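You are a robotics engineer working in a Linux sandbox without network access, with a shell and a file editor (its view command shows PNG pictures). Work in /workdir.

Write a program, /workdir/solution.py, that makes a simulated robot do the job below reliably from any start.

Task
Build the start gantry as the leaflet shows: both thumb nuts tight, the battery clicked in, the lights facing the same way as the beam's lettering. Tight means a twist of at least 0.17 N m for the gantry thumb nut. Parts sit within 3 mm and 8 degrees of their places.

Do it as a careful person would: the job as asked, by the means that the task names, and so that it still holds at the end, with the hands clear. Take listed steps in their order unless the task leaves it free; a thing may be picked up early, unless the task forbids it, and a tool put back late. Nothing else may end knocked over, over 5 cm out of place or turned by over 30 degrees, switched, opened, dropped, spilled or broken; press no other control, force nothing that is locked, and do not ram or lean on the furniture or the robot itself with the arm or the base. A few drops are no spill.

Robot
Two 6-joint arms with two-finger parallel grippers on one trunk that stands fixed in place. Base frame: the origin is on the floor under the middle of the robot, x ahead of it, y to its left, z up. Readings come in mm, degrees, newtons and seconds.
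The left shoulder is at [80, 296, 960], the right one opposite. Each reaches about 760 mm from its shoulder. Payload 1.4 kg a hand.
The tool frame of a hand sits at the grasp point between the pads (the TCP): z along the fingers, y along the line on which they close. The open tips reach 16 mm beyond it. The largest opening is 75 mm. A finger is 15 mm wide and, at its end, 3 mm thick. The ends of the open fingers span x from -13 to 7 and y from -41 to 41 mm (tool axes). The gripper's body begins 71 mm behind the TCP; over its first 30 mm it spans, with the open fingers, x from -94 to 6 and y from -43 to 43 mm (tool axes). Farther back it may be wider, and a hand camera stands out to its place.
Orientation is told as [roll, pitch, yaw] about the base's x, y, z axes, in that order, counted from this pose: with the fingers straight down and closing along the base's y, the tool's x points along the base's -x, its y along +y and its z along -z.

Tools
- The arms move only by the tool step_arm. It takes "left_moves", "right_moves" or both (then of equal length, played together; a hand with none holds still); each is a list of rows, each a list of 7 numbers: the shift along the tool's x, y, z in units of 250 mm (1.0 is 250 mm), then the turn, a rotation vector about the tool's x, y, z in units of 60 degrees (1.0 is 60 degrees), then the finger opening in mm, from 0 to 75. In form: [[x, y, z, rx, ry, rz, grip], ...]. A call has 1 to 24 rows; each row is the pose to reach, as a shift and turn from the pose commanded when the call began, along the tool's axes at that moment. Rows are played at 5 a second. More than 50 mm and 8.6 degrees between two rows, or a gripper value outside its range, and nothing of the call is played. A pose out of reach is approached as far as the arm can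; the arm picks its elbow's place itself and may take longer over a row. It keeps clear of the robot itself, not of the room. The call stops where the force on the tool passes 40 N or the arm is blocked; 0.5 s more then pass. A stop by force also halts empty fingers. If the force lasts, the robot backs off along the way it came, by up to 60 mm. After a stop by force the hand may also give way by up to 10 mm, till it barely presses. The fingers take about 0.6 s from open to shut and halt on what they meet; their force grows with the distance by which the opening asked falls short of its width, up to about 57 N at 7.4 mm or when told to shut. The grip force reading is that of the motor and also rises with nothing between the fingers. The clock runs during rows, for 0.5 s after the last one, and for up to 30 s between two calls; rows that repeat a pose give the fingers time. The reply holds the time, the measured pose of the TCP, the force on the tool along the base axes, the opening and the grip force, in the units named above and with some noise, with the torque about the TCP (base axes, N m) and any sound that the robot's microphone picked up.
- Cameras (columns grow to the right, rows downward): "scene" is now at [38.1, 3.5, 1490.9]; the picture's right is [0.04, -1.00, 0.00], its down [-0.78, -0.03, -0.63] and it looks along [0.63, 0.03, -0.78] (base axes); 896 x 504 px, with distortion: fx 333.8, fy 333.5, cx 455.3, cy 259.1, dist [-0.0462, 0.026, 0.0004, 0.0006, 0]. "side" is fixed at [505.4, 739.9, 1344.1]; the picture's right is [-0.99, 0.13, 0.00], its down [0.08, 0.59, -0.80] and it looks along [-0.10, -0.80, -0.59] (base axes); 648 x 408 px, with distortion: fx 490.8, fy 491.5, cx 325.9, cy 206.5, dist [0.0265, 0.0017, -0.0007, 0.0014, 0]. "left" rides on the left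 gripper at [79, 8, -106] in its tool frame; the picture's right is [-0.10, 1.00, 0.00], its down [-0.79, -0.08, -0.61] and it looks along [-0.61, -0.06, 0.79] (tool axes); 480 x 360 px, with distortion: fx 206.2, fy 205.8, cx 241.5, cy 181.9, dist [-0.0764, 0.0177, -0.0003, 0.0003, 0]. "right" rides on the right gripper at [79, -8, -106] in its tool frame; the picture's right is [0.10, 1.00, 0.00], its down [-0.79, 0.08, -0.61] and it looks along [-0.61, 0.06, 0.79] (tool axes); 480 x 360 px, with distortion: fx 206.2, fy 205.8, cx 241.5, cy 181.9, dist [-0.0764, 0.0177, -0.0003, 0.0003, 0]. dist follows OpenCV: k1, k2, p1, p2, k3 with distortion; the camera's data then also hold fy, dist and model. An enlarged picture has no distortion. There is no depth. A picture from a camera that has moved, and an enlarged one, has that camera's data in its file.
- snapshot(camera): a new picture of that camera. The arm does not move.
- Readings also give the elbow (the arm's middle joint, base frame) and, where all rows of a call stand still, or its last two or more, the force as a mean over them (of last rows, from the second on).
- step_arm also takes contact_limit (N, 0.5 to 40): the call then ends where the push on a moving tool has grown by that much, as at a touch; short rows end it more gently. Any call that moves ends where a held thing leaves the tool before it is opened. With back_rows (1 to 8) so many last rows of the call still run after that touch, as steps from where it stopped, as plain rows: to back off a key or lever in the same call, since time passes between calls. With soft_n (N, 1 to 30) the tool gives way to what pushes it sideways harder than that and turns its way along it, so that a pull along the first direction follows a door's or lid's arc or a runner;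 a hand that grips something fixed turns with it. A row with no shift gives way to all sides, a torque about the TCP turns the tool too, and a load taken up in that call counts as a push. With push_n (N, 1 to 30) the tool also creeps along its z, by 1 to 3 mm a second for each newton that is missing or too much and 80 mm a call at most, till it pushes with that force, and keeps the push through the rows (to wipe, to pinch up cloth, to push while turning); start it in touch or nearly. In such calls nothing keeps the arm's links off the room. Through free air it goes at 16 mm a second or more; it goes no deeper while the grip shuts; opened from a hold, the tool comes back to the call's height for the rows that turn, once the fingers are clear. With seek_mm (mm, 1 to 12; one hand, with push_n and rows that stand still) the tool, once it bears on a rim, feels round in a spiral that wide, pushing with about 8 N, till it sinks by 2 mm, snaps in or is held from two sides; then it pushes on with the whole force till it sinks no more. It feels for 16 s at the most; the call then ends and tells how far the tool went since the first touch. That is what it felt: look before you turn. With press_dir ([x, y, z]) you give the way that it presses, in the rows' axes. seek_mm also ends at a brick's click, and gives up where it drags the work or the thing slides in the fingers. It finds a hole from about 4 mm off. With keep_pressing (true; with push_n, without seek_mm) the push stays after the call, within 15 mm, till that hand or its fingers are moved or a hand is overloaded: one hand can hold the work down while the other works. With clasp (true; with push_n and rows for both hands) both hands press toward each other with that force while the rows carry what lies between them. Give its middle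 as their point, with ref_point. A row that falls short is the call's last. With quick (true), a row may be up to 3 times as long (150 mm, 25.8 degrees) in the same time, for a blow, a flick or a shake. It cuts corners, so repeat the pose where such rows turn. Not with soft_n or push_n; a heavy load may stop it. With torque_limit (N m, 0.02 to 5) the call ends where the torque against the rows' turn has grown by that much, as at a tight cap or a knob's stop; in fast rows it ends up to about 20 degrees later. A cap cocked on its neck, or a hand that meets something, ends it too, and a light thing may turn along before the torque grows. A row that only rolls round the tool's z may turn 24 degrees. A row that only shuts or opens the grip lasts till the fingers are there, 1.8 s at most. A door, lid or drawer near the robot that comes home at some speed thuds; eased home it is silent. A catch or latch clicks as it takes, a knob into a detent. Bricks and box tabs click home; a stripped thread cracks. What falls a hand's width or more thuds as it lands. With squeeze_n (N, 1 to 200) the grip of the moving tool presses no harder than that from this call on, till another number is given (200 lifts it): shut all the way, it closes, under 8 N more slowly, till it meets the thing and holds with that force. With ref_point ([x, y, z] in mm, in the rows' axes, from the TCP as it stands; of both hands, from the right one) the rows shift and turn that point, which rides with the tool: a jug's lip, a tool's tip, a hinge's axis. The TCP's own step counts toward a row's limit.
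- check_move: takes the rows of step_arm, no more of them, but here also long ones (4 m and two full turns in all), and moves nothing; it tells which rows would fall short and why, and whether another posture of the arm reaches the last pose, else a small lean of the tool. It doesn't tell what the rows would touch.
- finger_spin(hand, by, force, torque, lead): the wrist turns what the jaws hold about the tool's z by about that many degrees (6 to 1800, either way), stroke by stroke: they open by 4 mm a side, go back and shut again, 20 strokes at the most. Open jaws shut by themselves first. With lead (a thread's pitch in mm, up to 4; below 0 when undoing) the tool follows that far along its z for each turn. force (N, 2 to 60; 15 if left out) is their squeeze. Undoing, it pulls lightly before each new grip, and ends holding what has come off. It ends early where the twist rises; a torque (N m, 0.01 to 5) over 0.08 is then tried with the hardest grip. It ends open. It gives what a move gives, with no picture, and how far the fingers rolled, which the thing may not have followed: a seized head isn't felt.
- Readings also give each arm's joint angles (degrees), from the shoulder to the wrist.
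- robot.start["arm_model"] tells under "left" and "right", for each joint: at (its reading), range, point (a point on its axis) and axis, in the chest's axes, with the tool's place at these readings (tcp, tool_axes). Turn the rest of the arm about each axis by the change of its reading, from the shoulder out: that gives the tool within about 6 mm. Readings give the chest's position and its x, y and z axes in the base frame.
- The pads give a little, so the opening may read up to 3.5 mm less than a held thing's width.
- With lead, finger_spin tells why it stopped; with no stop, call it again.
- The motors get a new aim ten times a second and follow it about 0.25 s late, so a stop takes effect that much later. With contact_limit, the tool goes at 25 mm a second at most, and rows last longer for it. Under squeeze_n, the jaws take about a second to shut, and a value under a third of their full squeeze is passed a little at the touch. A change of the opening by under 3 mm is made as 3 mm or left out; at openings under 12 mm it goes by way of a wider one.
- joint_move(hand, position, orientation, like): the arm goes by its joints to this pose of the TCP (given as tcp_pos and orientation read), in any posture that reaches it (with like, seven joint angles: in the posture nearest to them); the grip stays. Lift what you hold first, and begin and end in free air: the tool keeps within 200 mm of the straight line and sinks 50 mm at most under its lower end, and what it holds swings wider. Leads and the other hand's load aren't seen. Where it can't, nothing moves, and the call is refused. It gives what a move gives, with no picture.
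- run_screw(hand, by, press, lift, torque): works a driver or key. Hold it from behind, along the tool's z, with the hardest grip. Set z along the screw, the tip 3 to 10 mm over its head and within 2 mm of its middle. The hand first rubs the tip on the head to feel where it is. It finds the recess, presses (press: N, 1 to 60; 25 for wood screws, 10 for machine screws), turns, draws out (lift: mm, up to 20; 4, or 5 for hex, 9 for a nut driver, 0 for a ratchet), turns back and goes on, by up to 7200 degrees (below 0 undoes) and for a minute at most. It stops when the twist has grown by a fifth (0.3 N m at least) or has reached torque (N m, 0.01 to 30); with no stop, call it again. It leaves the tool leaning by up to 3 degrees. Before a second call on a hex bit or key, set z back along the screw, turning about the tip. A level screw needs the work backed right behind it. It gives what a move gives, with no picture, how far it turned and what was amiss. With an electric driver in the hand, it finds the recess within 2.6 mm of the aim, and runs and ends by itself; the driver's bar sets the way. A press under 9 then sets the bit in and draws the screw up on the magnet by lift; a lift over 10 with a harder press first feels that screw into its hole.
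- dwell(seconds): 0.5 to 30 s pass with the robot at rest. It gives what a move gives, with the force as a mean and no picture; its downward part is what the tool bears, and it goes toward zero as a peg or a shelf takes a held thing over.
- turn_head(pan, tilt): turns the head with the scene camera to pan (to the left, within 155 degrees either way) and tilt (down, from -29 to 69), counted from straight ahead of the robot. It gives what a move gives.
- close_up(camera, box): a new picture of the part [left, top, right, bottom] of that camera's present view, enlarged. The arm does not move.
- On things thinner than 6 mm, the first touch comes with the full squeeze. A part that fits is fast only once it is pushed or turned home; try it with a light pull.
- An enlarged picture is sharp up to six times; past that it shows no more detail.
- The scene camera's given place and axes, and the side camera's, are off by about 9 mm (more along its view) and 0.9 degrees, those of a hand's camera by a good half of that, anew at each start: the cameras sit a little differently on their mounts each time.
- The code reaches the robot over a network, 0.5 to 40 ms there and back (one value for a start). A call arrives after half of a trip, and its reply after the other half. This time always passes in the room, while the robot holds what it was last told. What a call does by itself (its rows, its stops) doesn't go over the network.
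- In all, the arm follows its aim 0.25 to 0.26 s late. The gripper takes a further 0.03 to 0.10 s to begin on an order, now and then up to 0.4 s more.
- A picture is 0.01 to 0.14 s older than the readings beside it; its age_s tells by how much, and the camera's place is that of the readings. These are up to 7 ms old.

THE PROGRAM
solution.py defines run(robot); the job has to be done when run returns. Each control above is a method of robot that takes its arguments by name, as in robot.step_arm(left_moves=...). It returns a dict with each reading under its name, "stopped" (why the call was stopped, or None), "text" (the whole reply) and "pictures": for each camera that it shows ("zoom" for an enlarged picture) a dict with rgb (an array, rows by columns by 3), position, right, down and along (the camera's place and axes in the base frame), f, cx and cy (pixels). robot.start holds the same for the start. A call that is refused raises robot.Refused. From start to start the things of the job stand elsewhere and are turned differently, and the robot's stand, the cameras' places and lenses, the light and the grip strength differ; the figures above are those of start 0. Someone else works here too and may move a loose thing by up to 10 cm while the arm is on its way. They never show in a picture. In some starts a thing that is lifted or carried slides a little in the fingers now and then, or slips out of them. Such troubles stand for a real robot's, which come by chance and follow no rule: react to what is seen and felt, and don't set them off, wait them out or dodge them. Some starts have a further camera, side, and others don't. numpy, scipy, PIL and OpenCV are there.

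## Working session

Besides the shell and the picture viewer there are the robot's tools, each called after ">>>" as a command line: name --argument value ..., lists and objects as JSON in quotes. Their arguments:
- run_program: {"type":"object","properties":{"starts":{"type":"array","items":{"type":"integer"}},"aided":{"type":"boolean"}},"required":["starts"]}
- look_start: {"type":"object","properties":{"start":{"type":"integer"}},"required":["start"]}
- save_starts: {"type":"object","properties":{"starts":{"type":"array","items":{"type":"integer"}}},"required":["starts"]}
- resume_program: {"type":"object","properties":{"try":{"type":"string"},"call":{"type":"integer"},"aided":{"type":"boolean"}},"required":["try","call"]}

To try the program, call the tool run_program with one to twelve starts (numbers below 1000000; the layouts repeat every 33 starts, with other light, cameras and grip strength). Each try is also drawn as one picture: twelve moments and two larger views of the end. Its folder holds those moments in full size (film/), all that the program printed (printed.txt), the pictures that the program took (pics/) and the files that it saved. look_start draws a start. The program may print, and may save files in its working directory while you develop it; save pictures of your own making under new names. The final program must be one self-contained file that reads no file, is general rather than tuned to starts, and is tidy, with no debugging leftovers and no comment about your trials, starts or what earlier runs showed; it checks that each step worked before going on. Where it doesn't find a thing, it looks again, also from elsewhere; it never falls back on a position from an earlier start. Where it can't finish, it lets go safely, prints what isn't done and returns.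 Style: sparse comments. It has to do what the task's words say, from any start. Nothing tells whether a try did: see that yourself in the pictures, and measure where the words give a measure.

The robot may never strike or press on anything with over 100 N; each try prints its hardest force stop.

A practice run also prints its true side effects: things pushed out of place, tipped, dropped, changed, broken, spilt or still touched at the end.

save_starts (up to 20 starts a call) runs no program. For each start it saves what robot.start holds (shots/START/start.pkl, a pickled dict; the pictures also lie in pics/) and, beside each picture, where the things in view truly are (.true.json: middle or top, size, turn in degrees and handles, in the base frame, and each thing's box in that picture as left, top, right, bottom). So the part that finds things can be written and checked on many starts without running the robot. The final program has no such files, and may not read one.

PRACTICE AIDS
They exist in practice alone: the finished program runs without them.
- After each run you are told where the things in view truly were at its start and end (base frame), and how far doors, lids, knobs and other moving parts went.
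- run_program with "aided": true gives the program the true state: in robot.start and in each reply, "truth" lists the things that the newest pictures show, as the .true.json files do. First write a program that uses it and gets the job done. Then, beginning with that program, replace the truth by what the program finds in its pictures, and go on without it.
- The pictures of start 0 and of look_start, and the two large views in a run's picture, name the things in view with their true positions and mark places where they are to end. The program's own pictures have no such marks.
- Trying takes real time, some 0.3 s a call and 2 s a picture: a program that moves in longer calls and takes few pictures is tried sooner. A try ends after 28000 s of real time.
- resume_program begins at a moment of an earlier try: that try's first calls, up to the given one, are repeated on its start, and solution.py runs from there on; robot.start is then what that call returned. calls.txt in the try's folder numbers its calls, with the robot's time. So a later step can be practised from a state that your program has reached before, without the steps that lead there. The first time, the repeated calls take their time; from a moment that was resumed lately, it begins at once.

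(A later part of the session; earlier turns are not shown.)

```bash
cd /workdir && cat src/e_arm.py
```

```text
# ---------------------------------------------------------------- moving the arms

# By joint, backward and forward: how far it trails its command, and the least one-row pulse that moves it.
TRAIL = np.array([[0.35, 1.3, 1.25, 0.95, 0.9, 0.9], [0.35, 1.3, 0.8, 0.9, 0.9, 0.9]]) * RAD
PULSE = np.array([[1.2, 2.05, 1.9, 1.0, 1.25, 1.15], [1.2, 1.55, 1.5, 1.0, 1.25, 1.15]]) * RAD
PULSE_GAIN = np.array([0.2, 0.57, 0.63, 0.29, 0.36, 0.33])
PULSE_NOISE = np.array([0.12, 0.06, 0.07, 0.04, 0.04, 0.04]) * RAD
STIFFNESS = np.array([80, 80, 80, 10, 10, 10.0])
JOINTS = np.arange(6)
CHOICES = np.array(list(itertools.product((0, 1), repeat=6))[1:32], bool)  # the first joint is too jerky to pulse


class Trouble(Exception):
    """A step went wrong."""


class Changed(Trouble):
    """Things are not as they were planned for."""


class Stopped(Trouble):
    """The robot ended a move early."""


def play(orders, **options):
    """Plays commanded joint angles, one a row, on one arm or on both; each comes with the way in which it ends."""
    poses = {arm: [arm.aim] for arm in orders}
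    for row in zip(*(fk(arm.hand, np.array(commands)) for arm, (commands, _) in orders.items())):
        gaps = [gap(T, poses[arm][-1]) for arm, T in zip(orders, row)]
        n = max(math.ceil(max(np.linalg.norm(d[:3]) / 48, np.linalg.norm(d[3:]) / (8.3 * RAD), 1)) for d in gaps)
        for arm, d in zip(orders, gaps):
            poses[arm] += [nudged(poses[arm][-1], d * (k + 1) / n) for k in range(n)]
    count = len(poses[arm])
    for first in range(1, count, 24):
        for arm in orders:
            steps = inv(arm.aim) @ np.array(poses[arm][first:first + 24])
            options[arm.hand + '_moves'] = np.array([[*(T[:3, 3] / 250), *(rotvec(T) / (60 * RAD)), arm.grip]
                                                     for T in steps]).tolist()
        try:
            reply = arm.robot.step_arm(**options)
        except arm.robot.Refused as refusal:
            raise Trouble(f'a move was refused: {refusal}') from None
        for arm, (_, way) in orders.items():
            arm.aim = poses[arm][first:first + 24][-1]
            arm.take(reply, way if first + 24 >= count and not reply['stopped'] else None)
        if reply['stopped']:
            for arm in orders:
                arm.aim = read_pose(reply, arm.hand)
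                arm.regain()
            raise Stopped(reply['stopped'])


class Arm:
    """Moves one arm in its true joint angles, allowing for friction."""

    def __init__(self, robot, belief, hand):
        self.robot, self.belief, self.hand = robot, belief, hand
        self.aim = read_pose(robot.start, hand)
        self.grip = min(75.0, robot.start[hand + '_width'])
        self.trail, self.pulse, self.heard = TRAIL.copy(), PULSE.copy(), ''
        self.take(robot.start)

    def take(self, reply, last_way=None):
        self.reply, self.width = reply, reply[self.hand + '_width']
        self.heard += str(reply.get('heard', ''))
        self.belief.moved(self.hand, read_joints(reply, self.hand), last_way)

    @property
    def q(self):
        return self.belief.joints(self.hand)

    @property
    def read(self):
        return self.belief.read[self.hand]

    @property
    def pose(self):
        return self.belief.pose(self.hand)

    def solve(self, T):
        return ik(self.hand, inv(self.belief.local['robot']) @ T)

    def send(self, commands, last_way=None, **options):
        play({self: (commands, last_way)}, **options)

    def regain(self):
        """Sets the commanded pose to the measured one: rows are relative, so their sum drifts from it."""
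        position, orientation, like = (list(self.reply[self.hand + key])
                                       for key in ('_tcp_pos', '_orientation', '_joint angles'))
        try:
            reply = self.robot.joint_move(hand=self.hand, position=position, orientation=orientation, like=like)
        except self.robot.Refused:
            return
        self.aim = read_pose(self.reply, self.hand)
        self.take(reply)

    def fingers(self, width, **options):
        rows = 2 + round(abs(width - self.width) / 30)
        self.grip = float(width)
        self.send([self.read] * rows, **options)

    def commands(self, path, force=0.0):
        """Commands that lead the joints through these angles, and then let the push go; also the last way taken.

        On the way the tool bears up, or below 0 down, with that force."""
        commands, here, way = [], self.q, np.zeros(6)
        for q in path:
            way = np.where(way * (q - here) > 0, way + q - here, q - here)
            sense = np.clip(way / (0.25 * RAD), -1, 1)
            wanted = q - self.belief.misreading(self.hand, q, sense)
            if force:
                wanted += jacobian(self.hand, q)[2] * force / 1000 / STIFFNESS
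            commands.append(wanted + sense * self.trail[(sense > 0).astype(int), JOINTS])
            here = q
        return commands + commands[-1:] * 2 + [wanted], way

    def follow(self, corners, speed=45.0, **options):
        """Goes through these joint angles at about `speed` mm a row."""
        path = [self.q]
        for q in corners:
            d = gap(fk(self.hand, q), fk(self.hand, path[-1]))
            n = max(np.linalg.norm(d[:3]), 6 * np.linalg.norm(d[3:]) / RAD, 5 * abs(q - path[-1]).max() / RAD, 1) / speed
            path += list(np.linspace(path[-1], q, math.ceil(n) + 1)[1:])
        commands, way = self.commands(path[1:])
        self.send(commands, way, **options)
        late = np.clip((commands[-1] - self.read) * np.sign(way), -0.5 * RAD, 0.5 * RAD)
        self.trail[(way > 0).astype(int), JOINTS] += 0.15 * late * (abs(way) > 3 * RAD)
        self.trail = np.clip(self.trail, 0.4 * TRAIL, 1.8 * TRAIL)

    def path(self, poses):
        path = self.solve(np.array(poses))
        if room(path).min() < -3:
            raise Trouble(f"a pose is out of the {self.hand} arm's reach")
        return path

    def line(self, *poses, speed=15.0, **options):
        """Takes the tool straight from pose to pose."""
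        steps = [self.pose]
        for T in poses:
            start, d = steps[-1], gap(T, steps[-1])
            n = math.ceil(max(np.linalg.norm(d[:3]), 3 * np.linalg.norm(d[3:]) / RAD, 1) / speed)
            steps += [nudged(start, d * (k + 1) / n) for k in range(n)]
        self.follow(self.path(steps[1:]), **options)

    def settle(self, T, point=(0, 0, 0), across=0.8, up=1.2, tilt=1.5, yaw=1.5, tries=6, way=EZ):
        """Edges up to a pose by short pulses, which move the joints by less than they would slip.

        The tolerances hold at a point of the tool, and `up` along that way. Returns whether it was there already."""
        scale = np.diag(1 / np.array([across, across, up, tilt * RAD, tilt * RAD, yaw * RAD]))
        scale[:2, 2] = -way[:2] / way[2] / across
        for k in range(tries):
            miss = scale @ np.r_[apply(T, point) - apply(self.pose, point), gap(T, self.pose)[3:]]
            if abs(miss).max() < 1:
                return k == 0
            J = scale @ jacobian(self.hand, self.q, apply(self.pose, point))
            effect, plans = np.linalg.norm(J, axis=0), []
            for used in CHOICES:
                step = np.zeros(6)
                A = J[:, used]
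                step[used] = np.linalg.solve(A.T @ A + np.diag((0.2 * effect[used]) ** 2), A.T @ miss)
                noise = effect * (PULSE_NOISE + 0.2 * abs(step)) * used
                plans.append((((J @ step - miss) ** 2).sum() + (noise ** 2).sum(), step))
            step = min(plans, key=lambda plan: plan[0])[1]
            if abs(step).max() > 1.2 * RAD:
                self.line(T)
            else:
                self.tap(step)
        return False

    def tap(self, step):
        start, forward = self.read, (step > 0).astype(int)
        while True:
            push = np.sign(step) * (self.pulse[forward, JOINTS] + abs(step) / PULSE_GAIN)
            d = gap(fk(self.hand, start + push), self.aim)
            if abs(step).max() < 0.05 * RAD or (np.linalg.norm(d[:3]) < 46 and np.linalg.norm(d[3:]) < 8 * RAD):
                break
            step = step * 0.85
        self.send([start + push, start + step])
        short = np.clip((abs(step) - (self.read - start) * np.sign(step)) / PULSE_GAIN, -0.6 * RAD, 0.6 * RAD)
        self.pulse[forward, JOINTS] += 0.45 * short * (step != 0)
        self.pulse = np.clip(self.pulse, 0.5 * PULSE, 2 * PULSE)

    def arc(self, point):
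        """The way along which the shoulder alone moves a point of the tool, for each millimetre of height."""
        way = jacobian(self.hand, self.q, apply(self.pose, point))[:3, 1]
        return way / way[2]

    def sink(self, depth, point=(0, 0, 0)):
        """Lowers a point of the tool softly, by the shoulder alone. Returns how far it sank."""
        before = apply(self.pose, point)
        step = np.zeros(6)
        step[1] = -depth / jacobian(self.hand, self.q, before)[2, 1]
        lead = np.sign(step) * self.trail[int(depth > 0)]
        self.send([self.read + lead + step * k for k in (0.3, 0.65, 1, 1)])
        return before[2] - apply(self.pose, point)[2]

    def strain(self, force, point=(0, 0, 0), torque=(0, 0, 0)):
        """How far the commands must lead the joints for a point of the tool to push so, in N and N m."""
        J = jacobian(self.hand, self.q, apply(self.pose, point))
        return J.T @ np.r_[np.asarray(force) / 1000, torque] / STIFFNESS

    def press(self, force, point=(0, 0, 0)):
        start, lead = self.read, self.strain(-force * EZ, point)
        self.send([start + lead * k for k in (0.3, 0.6, 1, 1)])

    def twist(self, torque, force):
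        """Turns the tool clockwise with that torque beyond the wrist's friction. Returns how far it gave, in degrees."""
        start, before = self.read, self.pose
        angle = torque / STIFFNESS[5] + self.trail[1, 5]
        lead = self.solve(nudged(before, np.r_[0, 0, 0, 0, 0, -angle])) - self.q + self.strain(-force * EZ)
        self.send([start + lead] * 3)
        return -gap(self.pose, before)[5] / RAD

    def relax(self):
        self.send([self.read] * 2)

    def wiggle(self, point, radius, force):
        """Rubs a point of the tool round a widening circle, with a light push down."""
        J = jacobian(self.hand, self.q, apply(self.pose, point))[:2, 3:5]
        start, push = self.read, self.strain(-force * EZ, point)
        push[1] = max(push[1], self.pulse[1, 1] + 0.3 * RAD)
        rows = []
        for a in np.linspace(0, 6 * math.pi, 19):
            step = np.zeros(6)
            reach = self.trail[1, 3:5] + radius * (0.4 + 0.1 * a / math.pi) / np.maximum(np.linalg.norm(J, axis=0), 120)
            step[3:] = np.r_[reach * (math.cos(a), math.sin(a)), 2 * RAD * math.sin(1.5 * a)]
            rows.append(start + push + step)
        self.send(rows + [start + push] * 2)
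```

```bash
cd /workdir && cat src/g_plan.py
```

```text
# ---------------------------------------------------------------- room to move

FINGER = np.array([(16, -4.65, 2.7), (2.4, -16.9, 5.15), (-11, -29.7, 7.6), (-45, -56, 21.7), (-62, -80, 25)])
BODY = np.array([(-44, 0, z, 33) for z in (-110, -140, -170)] + [(90, 0, -118, 24), (60, 0, -125, 14), (35, 0, -128, 14),
                                                                  (10, 0, -130, 14)], float)
LIMBS = ((1, (0, 0, 264), 50), (2, (80, 0, 50), 45), (2, (160, 0, 60), 42), (3, (0, 0, 0), 45), (3, (35, 0, 55), 38),
         (3, (74, 0, 20), 38), (3, (74, 0, 68), 36))


@functools.lru_cache(32)
def hand_balls(width):
    """Balls that fill the hand, as x, y, z and radius in the tool's frame; the fingers' come first."""
    balls = []
    for z, n in ((14.6, 3), (8.5, 3), (2.4, 4), (-4, 4), (-11, 4), (-21, 4), (-32, 4), (-45, 3)):
        back, thick = (np.interp(z, FINGER[::-1, 0], FINGER[::-1, k]) for k in (1, 2))
        balls += [(x, side * (width + thick) / 2, z, thick / 2) for side in (1, -1)
                  for x in np.linspace(back + thick / 2, 6.5 - thick / 2, n)]
    half = max(43, width / 2 + 25) - 16
    balls += [(x, y, -81, 20) for x in np.linspace(-76, -11, 4) for y in np.linspace(-half, half, 4)]
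    return np.vstack([balls, BODY])


FINGER_BALLS = 58


def arm_balls(hand, q, width, load=np.zeros((0, 4))):
    """The middles and radii of the balls that fill an arm and its load, for one set of joint angles or for many."""
    frames, own = links(hand, q), np.vstack([hand_balls(round(width)), load])
    P = own[:, :3] @ frames[6][..., :3, :3].swapaxes(-1, -2) + frames[6][..., None, :3, 3]
    limbs = np.stack([frames[j][..., :3, :3] @ np.array(p, float) + frames[j][..., :3, 3] for j, p, _ in LIMBS], -2)
    return np.concatenate([P, limbs], -2), np.r_[own[:, 3], [r for _, _, r in LIMBS]]


class Balls:
    """An arm without its fingers, as something that hides things."""

    def __init__(self, hand, q, width):
        P, radii = (a[FINGER_BALLS:] for a in arm_balls(hand, q, width))
        self.P, self.radii = P, radii + 6
        self.centre = (P.min(0) + P.max(0)) / 2
        self.reach = np.linalg.norm(P - self.centre, axis=1).max() + 50

    def hides(self, points, eye):
        rays, d = points - eye, self.P - eye
        lengths = (rays ** 2).sum(1)[:, None]
        along = rays @ d.T
        t = np.clip(along / lengths, 0, 1)
        return ((d ** 2).sum(1) - 2 * t * along + t * t * lengths < self.radii ** 2).any(1)


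ROBOT_BLOCKS = [(tf((-75, 0, 446)), np.array([225, 400, 447.0])), (tf((-20, 0, 1250)), np.array([90, 110, 360.0]))]


def block_distance(P, T, half):
    d = abs((P - T[:3, 3]) @ T[:3, :3]) - half
    d, inside = np.maximum(d, 0), np.minimum(np.maximum(np.maximum(d[..., 0], d[..., 1]), d[..., 2]), 0)
    return np.sqrt(np.einsum('...i,...i', d, d)) + inside


def shape_balls(shape, T):
    """Balls that hold a shape's blocks, in the frame in which it has the pose T."""
    balls = []
    for B, half in shape.blocks:
        pitch = max(np.sort(half)[1], 6) if np.sort(half)[0] > 4 else 6
        counts = np.maximum(np.round(half / pitch), 1).astype(int)
        cells = itertools.product(*(((np.arange(n) + 0.5) / n * 2 - 1) * h for n, h in zip(counts, half)))
        balls += [np.r_[apply(T @ B, p), 0.8 * np.linalg.norm(half / counts)] for p in cells]
    return np.array(balls)


class World:
    """What one arm has to keep clear of, in the robot's frame."""

    def __init__(self, eyes, hand, layout, other_q=None):
        belief, other = eyes.belief, eyes.arms[OTHER[hand]]
        self.hand, self.back = hand, inv(belief.pose('robot'))
        self.table = self.back @ belief.pose('table')
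        self.other = arm_balls(other.hand, other.q if other_q is None else other_q, other.width)
        self.things = []
        for name, T in layout:
            shape, T = eyes.shape(name), self.back @ T
            corners = apply(T, shape.corners)
            self.things.append((corners.min(0), corners.max(0), 5 * (name == 'leaflet'),
                                [(T @ B, half) for B, half in shape.blocks]))

    def clearance(self, q, width, load=np.zeros((0, 4)), enough=25):
        """For each set of joint angles, the millimetres to spare; the fingers need least and may go near the table."""
        P, radii = arm_balls(self.hand, q, width, load)
        radii = radii + np.r_[[0] * FINGER_BALLS, [4] * (len(radii) - FINGER_BALLS - len(LIMBS) - len(load)),
                              [0] * len(load), [8] * len(LIMBS)]
        x, y, z = np.moveaxis((P - self.table[:3, 3]) @ self.table[:3, :3], -1, 0)
        z = z - radii
        z[:, :FINGER_BALLS] = np.minimum(5 * z[:, :FINGER_BALLS] - 6, z[:, :FINGER_BALLS] + 6)
        spare = np.minimum(np.minimum(np.minimum(-x, y) - radii - 5, z), enough).ravel()
        P, radii = P.reshape(-1, 3), np.tile(radii, len(q))
        x, y, z, span = *P.T, radii + enough
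        robot = [((-300, -400, 0), (150, 400, 1600), 8, ROBOT_BLOCKS)]
        for lo, hi, margin, blocks in self.things + robot:
            near = np.nonzero((z - span < hi[2]) & (x - span < hi[0]) & (x + span > lo[0]) & (y - span < hi[1])
                              & (y + span > lo[1]))[0]
            for T, half in blocks if len(near) else ():
                spare[near] = np.minimum(spare[near], block_distance(P[near], T, half) - radii[near] - margin)
        Q, sizes = self.other
        near = np.nonzero((y - span < Q[:, 1].max() + 70) & (y + span > Q[:, 1].min() - 70))[0]
        if len(near):
            spare[near] = np.minimum(spare[near], (cdist(P[near], Q[::2]) - sizes[::2]).min(1) - radii[near] - 20)
        return spare.reshape(len(q), -1).min(1)

    def cost(self, poses, width, rise=30, rough=False, slack=0):
        """What it costs to hold the tool at each pose, to back out of it and to rise from it; infinite if it can't."""
        poses = self.back @ poses
        cost, left = np.full(len(poses), np.inf), np.nonzero(poses[:, 2, 2] < 0.3)[0]
        moves = [(0, 0)] + [(40, 0), (0, rise), (20, 0), (0, rise / 3), (0, rise * 2 / 3)][:0 if rough else 3 + 2 * (rise > 50)]
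        joints, spare, angles = np.full(len(poses), 99.0), np.full(len(poses), 12.0), []
        for back, up in moves:
            angles.append(np.zeros((len(poses), 6)))
            angles[-1][left] = ik(self.hand, backed_off(raised(poses[left], up), back))
            joints[left] = np.minimum(joints[left], room(angles[-1][left]) - 5 * rough + slack)
            left = left[joints[left] > 2.5]
        for q in angles if not rough else ():
            if len(left):
                spare[left] = np.minimum(spare[left], self.clearance(q[left], width, enough=12) + slack)
                left = left[spare[left] > 0.8]
        cost[left] = 5 / (joints[left] - 1) + 3 / spare[left] + 0.5 * (1 + poses[left, 2, 2])
        return cost

    def route(self, start, end, width, load=np.zeros((0, 4))):
        """Joint angles to pass on a clear way between two postures; a narrow way only where there is no wide one."""
        for margin in (20, 11, 5):
            path = self.explore(start, end, width, load, margin)
            if path:
                return path
        raise Trouble(f'no clear way was found for the {self.hand} arm')

    def explore(self, start, end, width, load, margin):
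        ends = self.clearance(np.array([start, end]), width, load)
        places = fk(self.hand, np.array([start, end]))[:, :3, 3]

        def shortfall(q):
            away = cdist(fk(self.hand, q)[:, :3, 3], places) + 60 * cdist(q, [start, end])
            needed = (ends - 1.5 - 0.1 * abs(ends) + 0.007 * margin * away).min(1)
            return np.minimum(needed, margin) - self.clearance(q, width, load)

        def length(a, b):
            return abs(b - a) @ JOINT_ARMS

        def clear(a, b):
            return shortfall(np.linspace(a, b, 3 + int(length(a, b) / 22))[1:]).max() <= 0

        def exits(q):
            T = fk(self.hand, q)
            vias = ik(self.hand, np.array([raised(backed_off(T, back), up) for back, up in EXITS]))
            return [[q]] + [[q, via] for via in vias[room(vias) > 0] if clear(q, via)]

        if clear(start, end):
            return [end]
        trees = [exits(start), exits(end)]
        for a, b in sorted(itertools.product(*trees), key=lambda pair: len(pair[0]) + len(pair[1]))[1:]:
            if clear(a[-1], b[-1]):
                return a[1:] + b[::-1]
        random = np.random.default_rng(margin)
        for spread in np.geomspace(0.12, 0.9, 14):
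            share = random.uniform(-0.1, 1.1, (40, 1)).clip(0, 1)
            vias = start + share * (end - start) + spread * (random.normal(size=(40, 6)) * (0.5, 0.5, 0.6, 1, 0.7, 0.8)
                                                             - (0, 0.5, 0.3, -0.6, 0, 0))
            vias = vias[room(vias) > 1]
            vias = vias[shortfall(vias) <= -2] if len(vias) else vias
            for via in sorted(vias, key=lambda via: length(start, via) + length(via, end))[:10]:
                joined = []
                for tree in trees:
                    nearest = sorted(tree[1:], key=lambda path: length(path[-1], via))[:2]
                    path = next((path for path in tree[:1] + nearest if clear(path[-1], via)), None)
                    if path:
                        joined.append(path)
                        tree.append(path + [via])
                if len(joined) == 2:
                    return joined[0][1:] + [via] + joined[1][::-1]
        return None


EXITS = ((0, 50), (50, 0), (40, 40), (0, 110))
JOINT_ARMS = np.array([450, 450, 400, 250, 170, 110.0])


# ---------------------------------------------------------------- grasps

OPENING = 14
TIPS = np.array([(6.5, 0, 16), (-4.65, 0, 16), (-16.9, 0, 2.4)])
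PAD = np.array([(x, 0, z) for z in np.arange(-13, 16, 2.0) for x in np.arange(-29.5, 6, 2.0)
                if x > np.interp(z, FINGER[::-1, 0], FINGER[::-1, 1])])


class Grasps:
    """The ways to pinch a thing: the tool's pose in its frame, the width between the fingers, and a cost."""

    def __init__(self, thing):
        found = []
        for axis, low, high, points in thing.pinches:
            width, flat = high[axis] - low[axis] + 2, [k for k in range(3) if k != axis]
            low, high = np.array(low)[flat], np.array(high)[flat]

            def area(G):
                on = apply(G, PAD)[:, flat]
                return 4 * np.clip(np.minimum(on - low, high - on).min(1) / 2 + 0.5, 0, 1).sum()

            for sign, angle in itertools.product((1,) if len(thing.twins) > 1 else (1, -1), range(0, 360, 15)):
                y, z = sign * np.eye(3)[axis], -np.eye(3)[flat[1]]
                R = np.c_[np.cross(y, z), y, z] @ ry(angle * RAD)
                poses = [backed_off(tf(point, R), depth) @ tf((max(0, 2.5 - 0.3 * depth), 0, 0))
                         for point in points for depth in (11, 7, 2, -5)]
                if not points and R[2, 2] < 0.1:
                    floor = 2.3 - (TIPS @ R.T)[:, 2].min()
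                    poses = [max((tf((x, 0, floor), R) for x in range(-14, 15)), key=lambda G: area(G) - G[:3, 2] @ G[:3, 3])]
                found += [(G, width, 90 / min(area(G), 320)) for G in poses
                          if area(G) >= 45 + 15 * bool(points) and self.fits(thing.shape, G, width)]
        self.poses, self.widths, self.costs = (np.array(a) for a in zip(*found))

    @staticmethod
    def fits(shape, G, width):
        for opening, back, least in ((0, 0, -0.5), (OPENING, 0, 2), (OPENING, 15, 2), (OPENING, 30, 2)):
            balls = hand_balls(round(width + opening))
            P = apply(backed_off(G, back), balls[:, :3])
            radii = balls[:, 3] + 4 * (np.arange(len(balls)) >= FINGER_BALLS)
            if min((block_distance(P, T, half) - radii).min() for T, half in shape.blocks) < least:
                return False
        return True

    def table(self, world, poses, rise=30, only=None, rough=False):
        """The cost of each grasp on the thing at each of these poses."""
        cost = np.full((len(poses), len(self.poses)), np.inf)
        for width in np.unique(self.widths):
            which = np.nonzero((self.widths == width) & (True if only is None else only))[0]
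            tools = (np.array(poses)[:, None] @ self.poses[which]).reshape(-1, 4, 4)
            cost[:, which] = world.cost(tools, width + OPENING, rise, rough).reshape(len(poses), -1)
        return cost

    def shun(self, G, cost):
        """Makes the grasps that are turned like this one dearer."""
        self.costs = self.costs + cost * ((self.poses[:, :3, :3] * G[:3, :3]).sum((1, 2)) > 2.85)

    def above_table(self, T):
        """Which grasps keep the hand above the table."""
        balls = hand_balls(40)
        tools = T @ self.poses
        return (tools[:, 2, :3] @ balls[:, :3].T + tools[:, 2, 3:] - balls[:, 3]).min(1) > TABLE + 1.2


def on_beam(T):
    return T[2, 3] > TABLE + TOWER


def plan(worlds, thing, grasps, start, goals, rise, rests, now=None):
    """The first move that leads to a goal: hand, grasp, the twin that it takes, and where to put the thing down first.

    `rests` gives the poses in which it may be put down, by tilt. With the worlds as they are `now`, a first move is
    made in those, and has to end on the table."""
    twins = start @ thing.twins
    picks = {hand: grasps.table(world, twins) + grasps.costs for hand, world in (now or worlds).items()}
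    first = np.array([picks[hand].min(0) for hand in worlds])
    last = np.array([grasps.table(world, goals, rise).min(0) for world in worlds.values()])
    if not (np.isfinite(first).any() and np.isfinite(last).any()):
        return None

    def move(cost, stop):
        h, g = np.unravel_index(cost.argmin(), cost.shape)
        hand = list(worlds)[h]
        return Move(hand, g, thing.twins[picks[hand][:, g].argmin()], stop, cost.min())

    best = move(first + last + (np.inf if now else 0), None)
    if best.cost < first.min() + last.min() + REGRASP:
        return best
    stops, extra, costs = [], [], []
    for poses, tippy in rests():
        twins = poses[:, None] @ thing.twins
        rough = [[grasps.table(world, twins[:, k], only=grasps.above_table(twins[0, k]), rough=True)
                  for k in range(len(thing.twins))] for world in worlds.values()]
        stops, extra, costs = stops + list(poses), extra + list(tippy), costs + [np.min(rough, axis=1)]
    if not stops:
        return best if np.isfinite(best.cost) else None
    costs, extra, checked = np.concatenate(costs, axis=1), np.array(extra) + REGRASP, set()
    barred = np.array([np.inf if now and on_beam(T) else 0 for T in stops])
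    for _ in range(80):
        onward, then = last, []
        for _ in range(2):
            then.append((costs + (onward + grasps.costs)[:, None]).min((0, 2)) + extra)
            onward = np.minimum(last, (costs + then[-1][:, None]).min(1))
        total = costs + first[:, None] + (then[-1] + barred)[:, None]
        n = total.min((0, 2)).argmin()
        if total.min() >= best.cost:
            break
        h, g = np.unravel_index((costs[:, n] + onward + grasps.costs).argmin(), last.shape)
        unchecked = ({n} | ({(costs[h, :, g] + then[0]).argmin()} if onward[h, g] < last[h, g] else set())) - checked
        if not unchecked:
            return move(total[:, n], stops[n])
        for k in unchecked:
            costs[:, k] = [grasps.table(world, stops[k] @ thing.twins).min(0) for world in worlds.values()]
        checked |= unchecked
    return best if np.isfinite(best.cost) else None


REGRASP = 2.0
Move = collections.namedtuple('Move', 'hand grasp twin stop cost')
```

```bash
cd /workdir && cat src/h_job.py
```

```text
# ---------------------------------------------------------------- handling

PARKED = {hand: np.array([22 * side, -25, 30, 70, 0, 0]) * RAD for hand, side in SIDE.items()}
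GAZE = np.array([-math.sin(25 * RAD), 0, math.cos(25 * RAD)])
SCENERY = ('leaflet', 'rack')
FIRM = 200


def sliding(shift, angle):
    """The covariance of a thing's slide between the fingers."""
    return variance((shift, 0.03, shift), (0.05, angle, 0.05))


class Hands:
    """Finds, picks up, carries and puts down the things."""

    def __init__(self, robot):
        self.robot, self.belief, self.things = robot, Belief(), all_things()
        self.arms = {hand: Arm(robot, self.belief, hand) for hand in SIDE}
        self.eyes = Eyes(robot, self.belief, self.arms, self.things)
        self.grasps = {name: Grasps(thing) for name, thing in self.things.items() if thing.pinches}
        self.balls = {name: shape_balls(thing.shape, tf()) for name, thing in self.things.items()}

    def pose(self, name):
        return self.belief.pose(name)

    def held(self, hand):
        return next((name for name in self.eyes.known if self.belief.parent[name] == hand), None)

    def loose(self):
        return [name for name in self.eyes.known if name in self.grasps and self.belief.parent[name] is None]

    def layout(self, *without):
        return [(name, self.pose(name)) for name in self.eyes.known
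                if name not in without and self.belief.parent[name] not in SIDE]

    def world(self, hand, *without):
        return World(self.eyes, hand, self.layout(*without))

    def worlds(self, layout):
        return {hand: World(self.eyes, hand, layout, PARKED[OTHER[hand]]) for hand in SIDE}

    def elbow_room(self, name, poses, layout, edges=True):
        """How far a thing would keep from the others and from the table's edges, at each of these poses."""
        balls = self.balls[name]
        P = balls[:, :3] @ poses[:, :3, :3].swapaxes(1, 2) + poses[:, None, :3, 3]
        x, y, _ = np.moveaxis(apply(inv(self.pose('table')), P), -1, 0)
        spare = np.min([-x - 20, x + TABLE_DEPTH, y - 20, TABLE_WIDTH - y - 20], axis=0) + (0 if edges else 1e3)
        for other, T in layout:
            for B, half in self.things[other].shape.blocks:
                spare = np.minimum(spare, block_distance(P, T @ B, half))
        return (spare - balls[:, 3]).min(1)

    def rests(self, name, layout):
        """Free poses in which to put a thing down, tilt by tilt, with what each costs."""
        thing = self.things[name]
        grid = lifted(list(itertools.product(range(240, 561, 20), range(-440, 441, 20))), 0)
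        remote = np.hypot(grid[:, 0] - 380, np.maximum(abs(grid[:, 1]) - 60, 0) / 2)
        for (R, period), tippy in zip(thing.rests, thing.tippy):
            poses, costs = [], []
            for yaw in range(0, period, 30) if tippy < np.inf else ():
                options = np.tile(resting(thing.shape, rz(yaw * RAD) @ R, (0, 0)), (len(grid), 1, 1))
                options[:, :3, 3] += grid
                if not yaw or np.ptp((thing.shape.corners @ R.T)[:, :2], axis=0).max() > 42:
                    spare = self.elbow_room(name, options, layout)
                merit = np.where(spare > 20, np.minimum(spare, 80) - 0.4 * remote, -np.inf)
                for _ in range(12):
                    if merit.max() > -np.inf:
                        k = merit.argmax()
                        poses.append(options[k])
                        costs.append(tippy + 10 / spare[k])
                        merit[np.linalg.norm(grid - grid[k], axis=1) < 75] = -np.inf
            if poses:
                yield np.array(poses), costs

    def travel(self, hand, q, width=None):
        arm, name = self.arms[hand], self.held(hand)
        load = shape_balls(self.things[name].shape, self.belief.local[name]) if name else np.zeros((0, 4))
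        path = self.world(hand).route(arm.q, q, max(arm.width, width or 0), load)
        if width:
            arm.grip = float(width)
        arm.follow(path, 36 if name else 45)

    def park(self, hand):
        if abs(self.arms[hand].q - PARKED[hand]).max() > 8 * RAD:
            self.travel(hand, PARKED[hand])

    def look(self, hand, name, more=0.0):
        camera = hand + ' camera'
        view = self.eyes.picture(camera, self.eyes.corners(name), 6 + 3 * self.eyes.spread(camera, name))
        return self.eyes.measure([view], name, more)

    def viewpoints(self, hand, point, distance, margin, steep=(0.6, 1)):
        """Postures from which the hand's camera sees a point, the easiest first; `steep` bounds the sine of its dip."""
        arm, world = self.arms[hand], self.world(hand)
        poses = np.array([tf(point, rz(way * RAD) @ ry(lean * RAD) @ rz(roll * RAD) @ OVER)
                          for way in range(0, 360, 20) for lean in (10, 30, 50, 70) for roll in range(0, 360, 30)])
        poses = poses @ tf(-MOUNT - distance * GAZE)
        q = arm.solve(poses)
        cameras = (poses @ tf(MOUNT))[:, :3, 3]
        dip = (cameras[:, 2] - point[2]) / distance
        good = (room(q) > 6) & (dip > steep[0]) & (dip <= steep[1])
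        good[good] = world.clearance(q[good], arm.width, enough=margin + 1) > margin if good.any() else []
        for name, T in self.layout():
            good[good] = ~self.things[name].shape.hides(apply(inv(T), cameras[good]), apply(inv(T), point + (0, 0, 25)))
        return sorted(q[good], key=lambda q: abs(q - arm.q) @ JOINT_ARMS + 2000 / room(q))

    def missing(self):
        return [name for name in self.things if name not in self.eyes.known]

    def review(self, view):
        """Searches a picture for the things that have left their places, and for all that are missing."""
        moved = [name for name in self.loose() + ['base'] * (view.camera == SCENE)
                 if name in self.eyes.known and self.eyes.gone(view, name)]
        self.note(f'{moved} seem gone in {view.camera}') if moved else 0  #D
        for name in moved + self.missing():
            if view.camera == SCENE or name in self.grasps:
                self.eyes.find(view, name)

    def survey(self):
        self.review(self.eyes.overview())

    def search(self, wanted):
        """Looks for missing things: with the head's camera, and then with the hands' from place to place."""
        for hand in SIDE:
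            self.park(hand)
        self.survey()
        places = [np.array([x, y, TABLE]) for y in (130, 380, -130, -380) for x in (540, 330)]
        while places and set(wanted) & set(self.missing()):
            last = [self.pose(name)[:3, 3] for name in wanted if name in self.missing() and name in self.belief.local]
            point = places.pop(int(cdist(places, last).min(1).argmin()) if last else 0)
            hand = 'left' if point[1] > 0 else 'right'
            self.park(OTHER[hand])
            for q in self.viewpoints(hand, point, 320, 45)[:1]:
                self.travel(hand, q, 60)
                self.look(hand, 'base')
                self.review(self.eyes.picture(hand + ' camera'))

    def calibrate(self, hand):
        """Learns where the hand's camera sits and how the joints misread, from three views of the base that agree."""
        arm, taken, agreeing, before = self.arms[hand], [], 0, self.belief.copy()
        self.park(OTHER[hand])
        for along in (40, 0, 80) * 3:
            point = self.pose('base')[:3, 3] + (0, along * SIDE[hand], 10)
            options = self.viewpoints(hand, point, 290, 25 if agreeing else 45, (0.7, 1))[:40]
            if not options:
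                continue
            self.travel(hand, max(options, key=lambda q: min([abs(q - t)[2:].sum() for t in taken], default=0)), 60)
            taken.append(arm.q)
            self.eyes.check_fingers(hand)
            if self.look(hand, 'base', 0.06):
                agreeing += 1
            if agreeing and self.eyes.surprised:
                self.note('calibration starts afresh')  #D
                self.belief.restore(before)
                agreeing = 0
            if agreeing == 3:
                return
        if not agreeing:
            raise Trouble(f'the {hand} camera did not make out the base')

    def recognise(self, hand, name):
        """Makes sure of how a loose thing lies, from close by. Returns whether it lies about as believed."""
        thing, camera, before = self.things[name], hand + ' camera', self.pose(name)
        span = 6 + 2.5 * self.eyes.spread(camera, name)
        view = self.eyes.picture(camera, self.eyes.corners(name), span + 10)
        seen = self.eyes.identify(view, name, apply(before, thing.spine.mean(0)), span, before)
        seen = seen._replace(pose=seen.pose @ nearest_twin(thing, seen.pose, before))
        good = seen.backed > self.eyes.least(name) + 0.08 and seen.coloured > 0.1
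        if good and np.linalg.norm(gap(seen.pose, before)[3:]) > 25 * RAD:
            self.eyes.lay(camera, name, seen)
            return False
        found = self.eyes.measure([view], name, start=seen.pose if good else None)
        if found is False:
            self.eyes.known.remove(name)
            if not self.eyes.find(self.eyes.picture(camera), name):
                self.eyes.phantoms.append((name, apply(before, thing.shape.centre)))
        return found is not False

    def approach(self, hand, name, G, width):
        """Brings the open fingers round a thing, looking at it on the way."""
        arm, world, tool = self.arms[hand], self.world(hand), self.pose(name) @ G
        hovers = arm.solve(np.array([raised(backed_off(tool, back), up) for back, up in ((85, 10), (40, 45), (60, 0), (40, 0))]))
        self.travel(hand, next((q for q in hovers if room(q) > 2 and world.clearance(q[None], width)[0] > 8), hovers[-1]), width)
        if name in self.loose() and not self.recognise(hand, name):
            raise Changed(f'the {name} does not lie as expected')
        self.review(self.eyes.picture(hand + ' camera'))
        if name not in self.loose():
            self.look(hand, 'base')
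        for back in (24, 0):
            tool = self.pose(name) @ G
            if name not in self.eyes.known or np.isinf(self.world(hand, name).cost(tool[None], width, 10, slack=1)[0]):
                raise Changed(f'the {name} is not free to be taken so')
            arm.line(*([backed_off(tool, 40), backed_off(tool, back)] if back else [raised(tool, 1.5)]))
            if self.look(hand, name) is False:
                raise Trouble(f'the {name} is no longer there')
            if back:
                arm.settle(backed_off(self.pose(name) @ G, back), across=2.5, up=3, tilt=3, yaw=3, tries=2)
        arm.settle(self.pose(name) @ G, across=1.2, up=1.0, tilt=2.5, yaw=3, tries=4)

    def shut(self, hand, name, width, squeeze=FIRM):
        arm = self.arms[hand]
        arm.fingers(0, squeeze_n=squeeze)
        if abs(arm.width - width) > 1.5 or arm.reply[hand + '_finger_force'] < min(0.7 * squeeze, 30):
            arm.fingers(0)
        self.note(f'width {arm.width} of {width} force {arm.reply[hand + "_finger_force"]}') if squeeze == FIRM else 0  #D
        if not width - 4.5 < arm.width < width + 2.5:
            arm.fingers(width + OPENING)
            self.belief.loosen(name, variance((4, 4, 0), (0, 0, 5)))
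            raise Trouble(f'the fingers did not shut on the {name}')

    def pick(self, name, move):
        hand, grasps, belief = move.hand, self.grasps[name], self.belief
        arm, G, width = self.arms[hand], grasps.poses[move.grasp], grasps.widths[move.grasp]
        belief.relabel(name, move.twin)
        self.park(OTHER[hand])
        try:
            self.approach(hand, name, G, width + OPENING)
            self.shut(hand, name, width)
        except Trouble as trouble:
            grasps.shun(G, 0.2 if isinstance(trouble, Changed) else 1.5)
            raise
        belief.hand_over(name, hand)
        belief.loosen(name, variance((0.7, 3, 0.7), (3, 1.5, 4)), G[:3, 3])
        square = np.cross(belief.local[name][:3, :3] @ G[:3, 1], EY)
        centre = apply(belief.local[name], G[:3, 3])
        squared = tf(centre * (1, 0, 1), turn(square)) @ tf(-centre) @ belief.local[name]
        M = lever(centre - squared[:3, 3])
        belief.observe(hand, name, squared, M.T @ np.linalg.inv(variance((1e3, 0.3, 1e3), (0.6, 1e3, 0.6))) @ M)

    def check_hold(self, hand, name):
        """Measures the thing in the fingers, where it may have slid."""
        arm, about = self.arms[hand], inv(self.belief.local[name])[:3, 3]
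        for shift, angle, more in ((0.5, 1, 0.07), (5, 12, -0.02)):
            self.belief.loosen(name, sliding(shift, angle), about)
            if arm.width > 8 and self.look(hand, name, more) is not False:
                return
        if arm.width < 8:
            self.belief.hand_over(name, None)
            self.eyes.known.remove(name)
        raise Trouble(f'the {name} has slipped')

    def withdraw(self, hand):
        """Backs the open hand out along its fingers, or upward where that is freer."""
        arm, world = self.arms[hand], self.world(hand)
        options = []
        for back, up in ((40, 0), (30, 20), (25, 0), (0, 35), (0, 20), (12, 0)):
            q = arm.solve(np.array([raised(backed_off(arm.pose, back * k), up * k) for k in (0.3, 0.6, 1)]))
            if room(q).min() > -1:
                options.append((min(world.clearance(q, arm.width).min(), 3) - 0.1 * len(options), back, up))
        if options:
            _, back, up = max(options)
            arm.line(raised(backed_off(arm.pose, back), up), speed=12)

    def release(self, hand, name, parent):
        arm, width = self.arms[hand], self.arms[hand].width
        arm.fingers(width + 5)
        self.belief.hand_over(name, parent)
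        arm.fingers(width + OPENING)
        self.withdraw(hand)

    def fitness(self, hand, name, poses, rise=30):
        """What it costs to bring the held thing to each of these poses, and to let go of it there."""
        tools = poses @ inv(self.belief.local[name])
        world = World(self.eyes, hand, self.layout(), PARKED[OTHER[hand]])
        return world.cost(tools, self.arms[hand].width + OPENING, rise, slack=2.5)

    def put_down(self, name, hand, T=None):
        """Puts the held thing down in that pose, or where it can."""
        arm, thing = self.arms[hand], self.things[name]
        options = [(T @ thing.twins, [0] * len(thing.twins))] if T is not None else []
        for poses, extra in itertools.chain(options, [(None, None)]):
            if poses is None:
                poses, extra = (np.concatenate(a) for a in zip(*self.rests(name, self.layout())))
            costs = self.fitness(hand, name, poses) + extra
            if np.isfinite(costs.min()):
                T = poses[costs.argmin()]
                break
        else:
            raise Trouble(f'no place was found to put the {name} down')

        def tool(height):
            return raised(T, height) @ inv(self.belief.local[name])

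        self.travel(hand, arm.path([tool(28)])[0])
        self.check_hold(hand, name)
        self.look(hand, 'base')
        self.review(self.eyes.picture(hand + ' camera'))
        if self.elbow_room(name, T[None], self.layout(), False)[0] < 5 or np.isinf(self.fitness(hand, name, T[None])[0]):
            raise Changed(f'the place for the {name} is no longer free')
        arm.line(tool(7), speed=8)
        arm.settle(tool(6), across=5, up=2.5, tilt=1.5, yaw=6, tries=3)
        point = apply(self.belief.local[name], thing.shape.centre)
        for _ in range(3):
            height = self.eyes.corners(name)[:, 2].min() - TABLE
            if arm.sink(np.clip(height + 4, 8, 12), point) < 3 or self.eyes.corners(name)[:, 2].min() - TABLE < -2:
                break
        arm.relax()
        self.note(f'put down at height {self.eyes.corners(name)[:, 2].min() - TABLE:.1f} off {gap(self.pose(name), T) / SC}')  #D
        self.release(hand, name, None)
        self.eyes.lay_as_is(name)
        self.recognise(hand, name)

    def shoves(self, name):
        """Where the fingertips start, how they move, how hard they bear down, and how the thing will then lie.

        A low thing is dragged by its top, and a tall one is tipped over."""
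        T, thing = self.pose(name), self.things[name]
        spot, top = apply(T, thing.spine.mean(0)), self.eyes.corners(name)[:, 2].max()
        if top < TABLE + 32:
            B, half = max(thing.shape.blocks, key=lambda block: block[1].prod())
            spot[2] = apply(T @ B, half * CUBE)[:, 2].max() + 4
            return [(spot, shift, 4, tf(shift) @ T) for far in (45, 85) for shift in lifted(ring(far, 12), 0)]
        spot[2] = top - 12 - 48 * (name == 'flag') + 6 * name.endswith('light')
        ways = [sign * T[:3, axis] for axis in ((1,) if name == 'flag' else (0, 1)) for sign in (1, -1)]
        return [(spot - 28 * way, 46 * way, 0,
                 resting(thing.shape, turn(np.cross(EZ, way) * 90 * RAD) @ T[:3, :3], spot + (top - TABLE + 25) / 2 * way))
                for way in ways]

    def shove(self, name, keep_off=()):
        """Shifts a thing that no grasp can fetch, with the shut fingertips. Returns whether there was a way."""
        T, layout, grasps, options = self.pose(name), self.layout(name), self.grasps[name], []
        round_it, without = self.worlds(layout + [(name, T)]), self.worlds(layout)
        turns = np.array([tf(R=rz(way * RAD) @ ry(lean * RAD) @ rz(roll * RAD) @ OVER) for way in range(0, 360, 20)
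                          for lean in (10, 30, 45, 55, 65) for roll in range(0, 360, 30)])
        tips = turns[:, :3, :3] @ np.array([(x, y, 16) for x in (6.5, -4.65) for y in (-2.7, 2.7)]).T
        turns[:, :3, 3] = np.c_[-tips[:, :2].mean(2), -tips[:, 2].min(1)]
        for start, shift, force, end in self.shoves(name):
            spare = self.elbow_room(name, np.array([nudged(T, gap(end, T) * k) for k in (0.4, 0.7, 1)]), layout)
            if spare.min() < 8 or self.elbow_room(name, end[None], keep_off)[0] < 15:
                continue
            then = min((grasps.table(world, end @ self.things[name].twins) + grasps.costs).min() for world in without.values())
            then = min(then, 8) + 40 / spare[-1] + np.linalg.norm(end[:2, 3] - (400, 0)) / 200
            for hand in SIDE:
                tools = tf(start) @ turns
                cost = sum(without[hand].cost(tf(shift * k) @ tools, 1, rough=True) for k in (0, 1))
                tools = tools[np.argsort(cost)[:min(np.isfinite(cost).sum(), 60)]]
                if len(tools):
                    cost = round_it[hand].cost(tools, 1) + sum(without[hand].cost(tf(shift * k) @ tools, 1) for k in (0.5, 1))
                    options.append((cost.min() / 2 + then, hand, tools[cost.argmin()], shift, force))
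        cost, hand, tool, shift, force = min(options, key=lambda option: option[0], default=[np.inf] * 5)
        if np.isinf(cost):
            return False
        self.note(f'== shove {name} {hand} {cost:.1f} tilt {math.acos(-tool[2, 2]) / RAD:.0f} by {shift} {force}')  #D
        arm = self.arms[hand]
        self.park(OTHER[hand])
        self.approach(hand, name, inv(T) @ tool, 1)
        arm.press(force)
        self.eyes.known.remove(name)
        arm.send(*arm.commands(arm.path([tf(shift * k / 8) @ arm.pose for k in range(1, 9)]), -force))
        arm.line(raised(arm.pose, 30))
        self.withdraw(hand)
        self.search([name])
        return True

    def recover(self):
        """Gets both hands clear after a mishap; what is still held stays in the hand."""
        for hand, arm in self.arms.items():
            name = self.held(hand)
            arm.relax()
            if name and arm.width < 8:
                self.belief.hand_over(name, None)
                self.eyes.known.remove(name)
            if not self.held(hand):
                if arm.grip == 0:
                    arm.fingers(arm.width + OPENING)
                if self.world(hand).clearance(arm.q[None], arm.width)[0] < 10:
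                    self.withdraw(hand)
        self.belief.loosen('base', variance((3, 3, 0), (0, 0, 1)))

    def note(self, text):  #D
        print(f'{self.robot.t:5.0f} {text}')  #D
```

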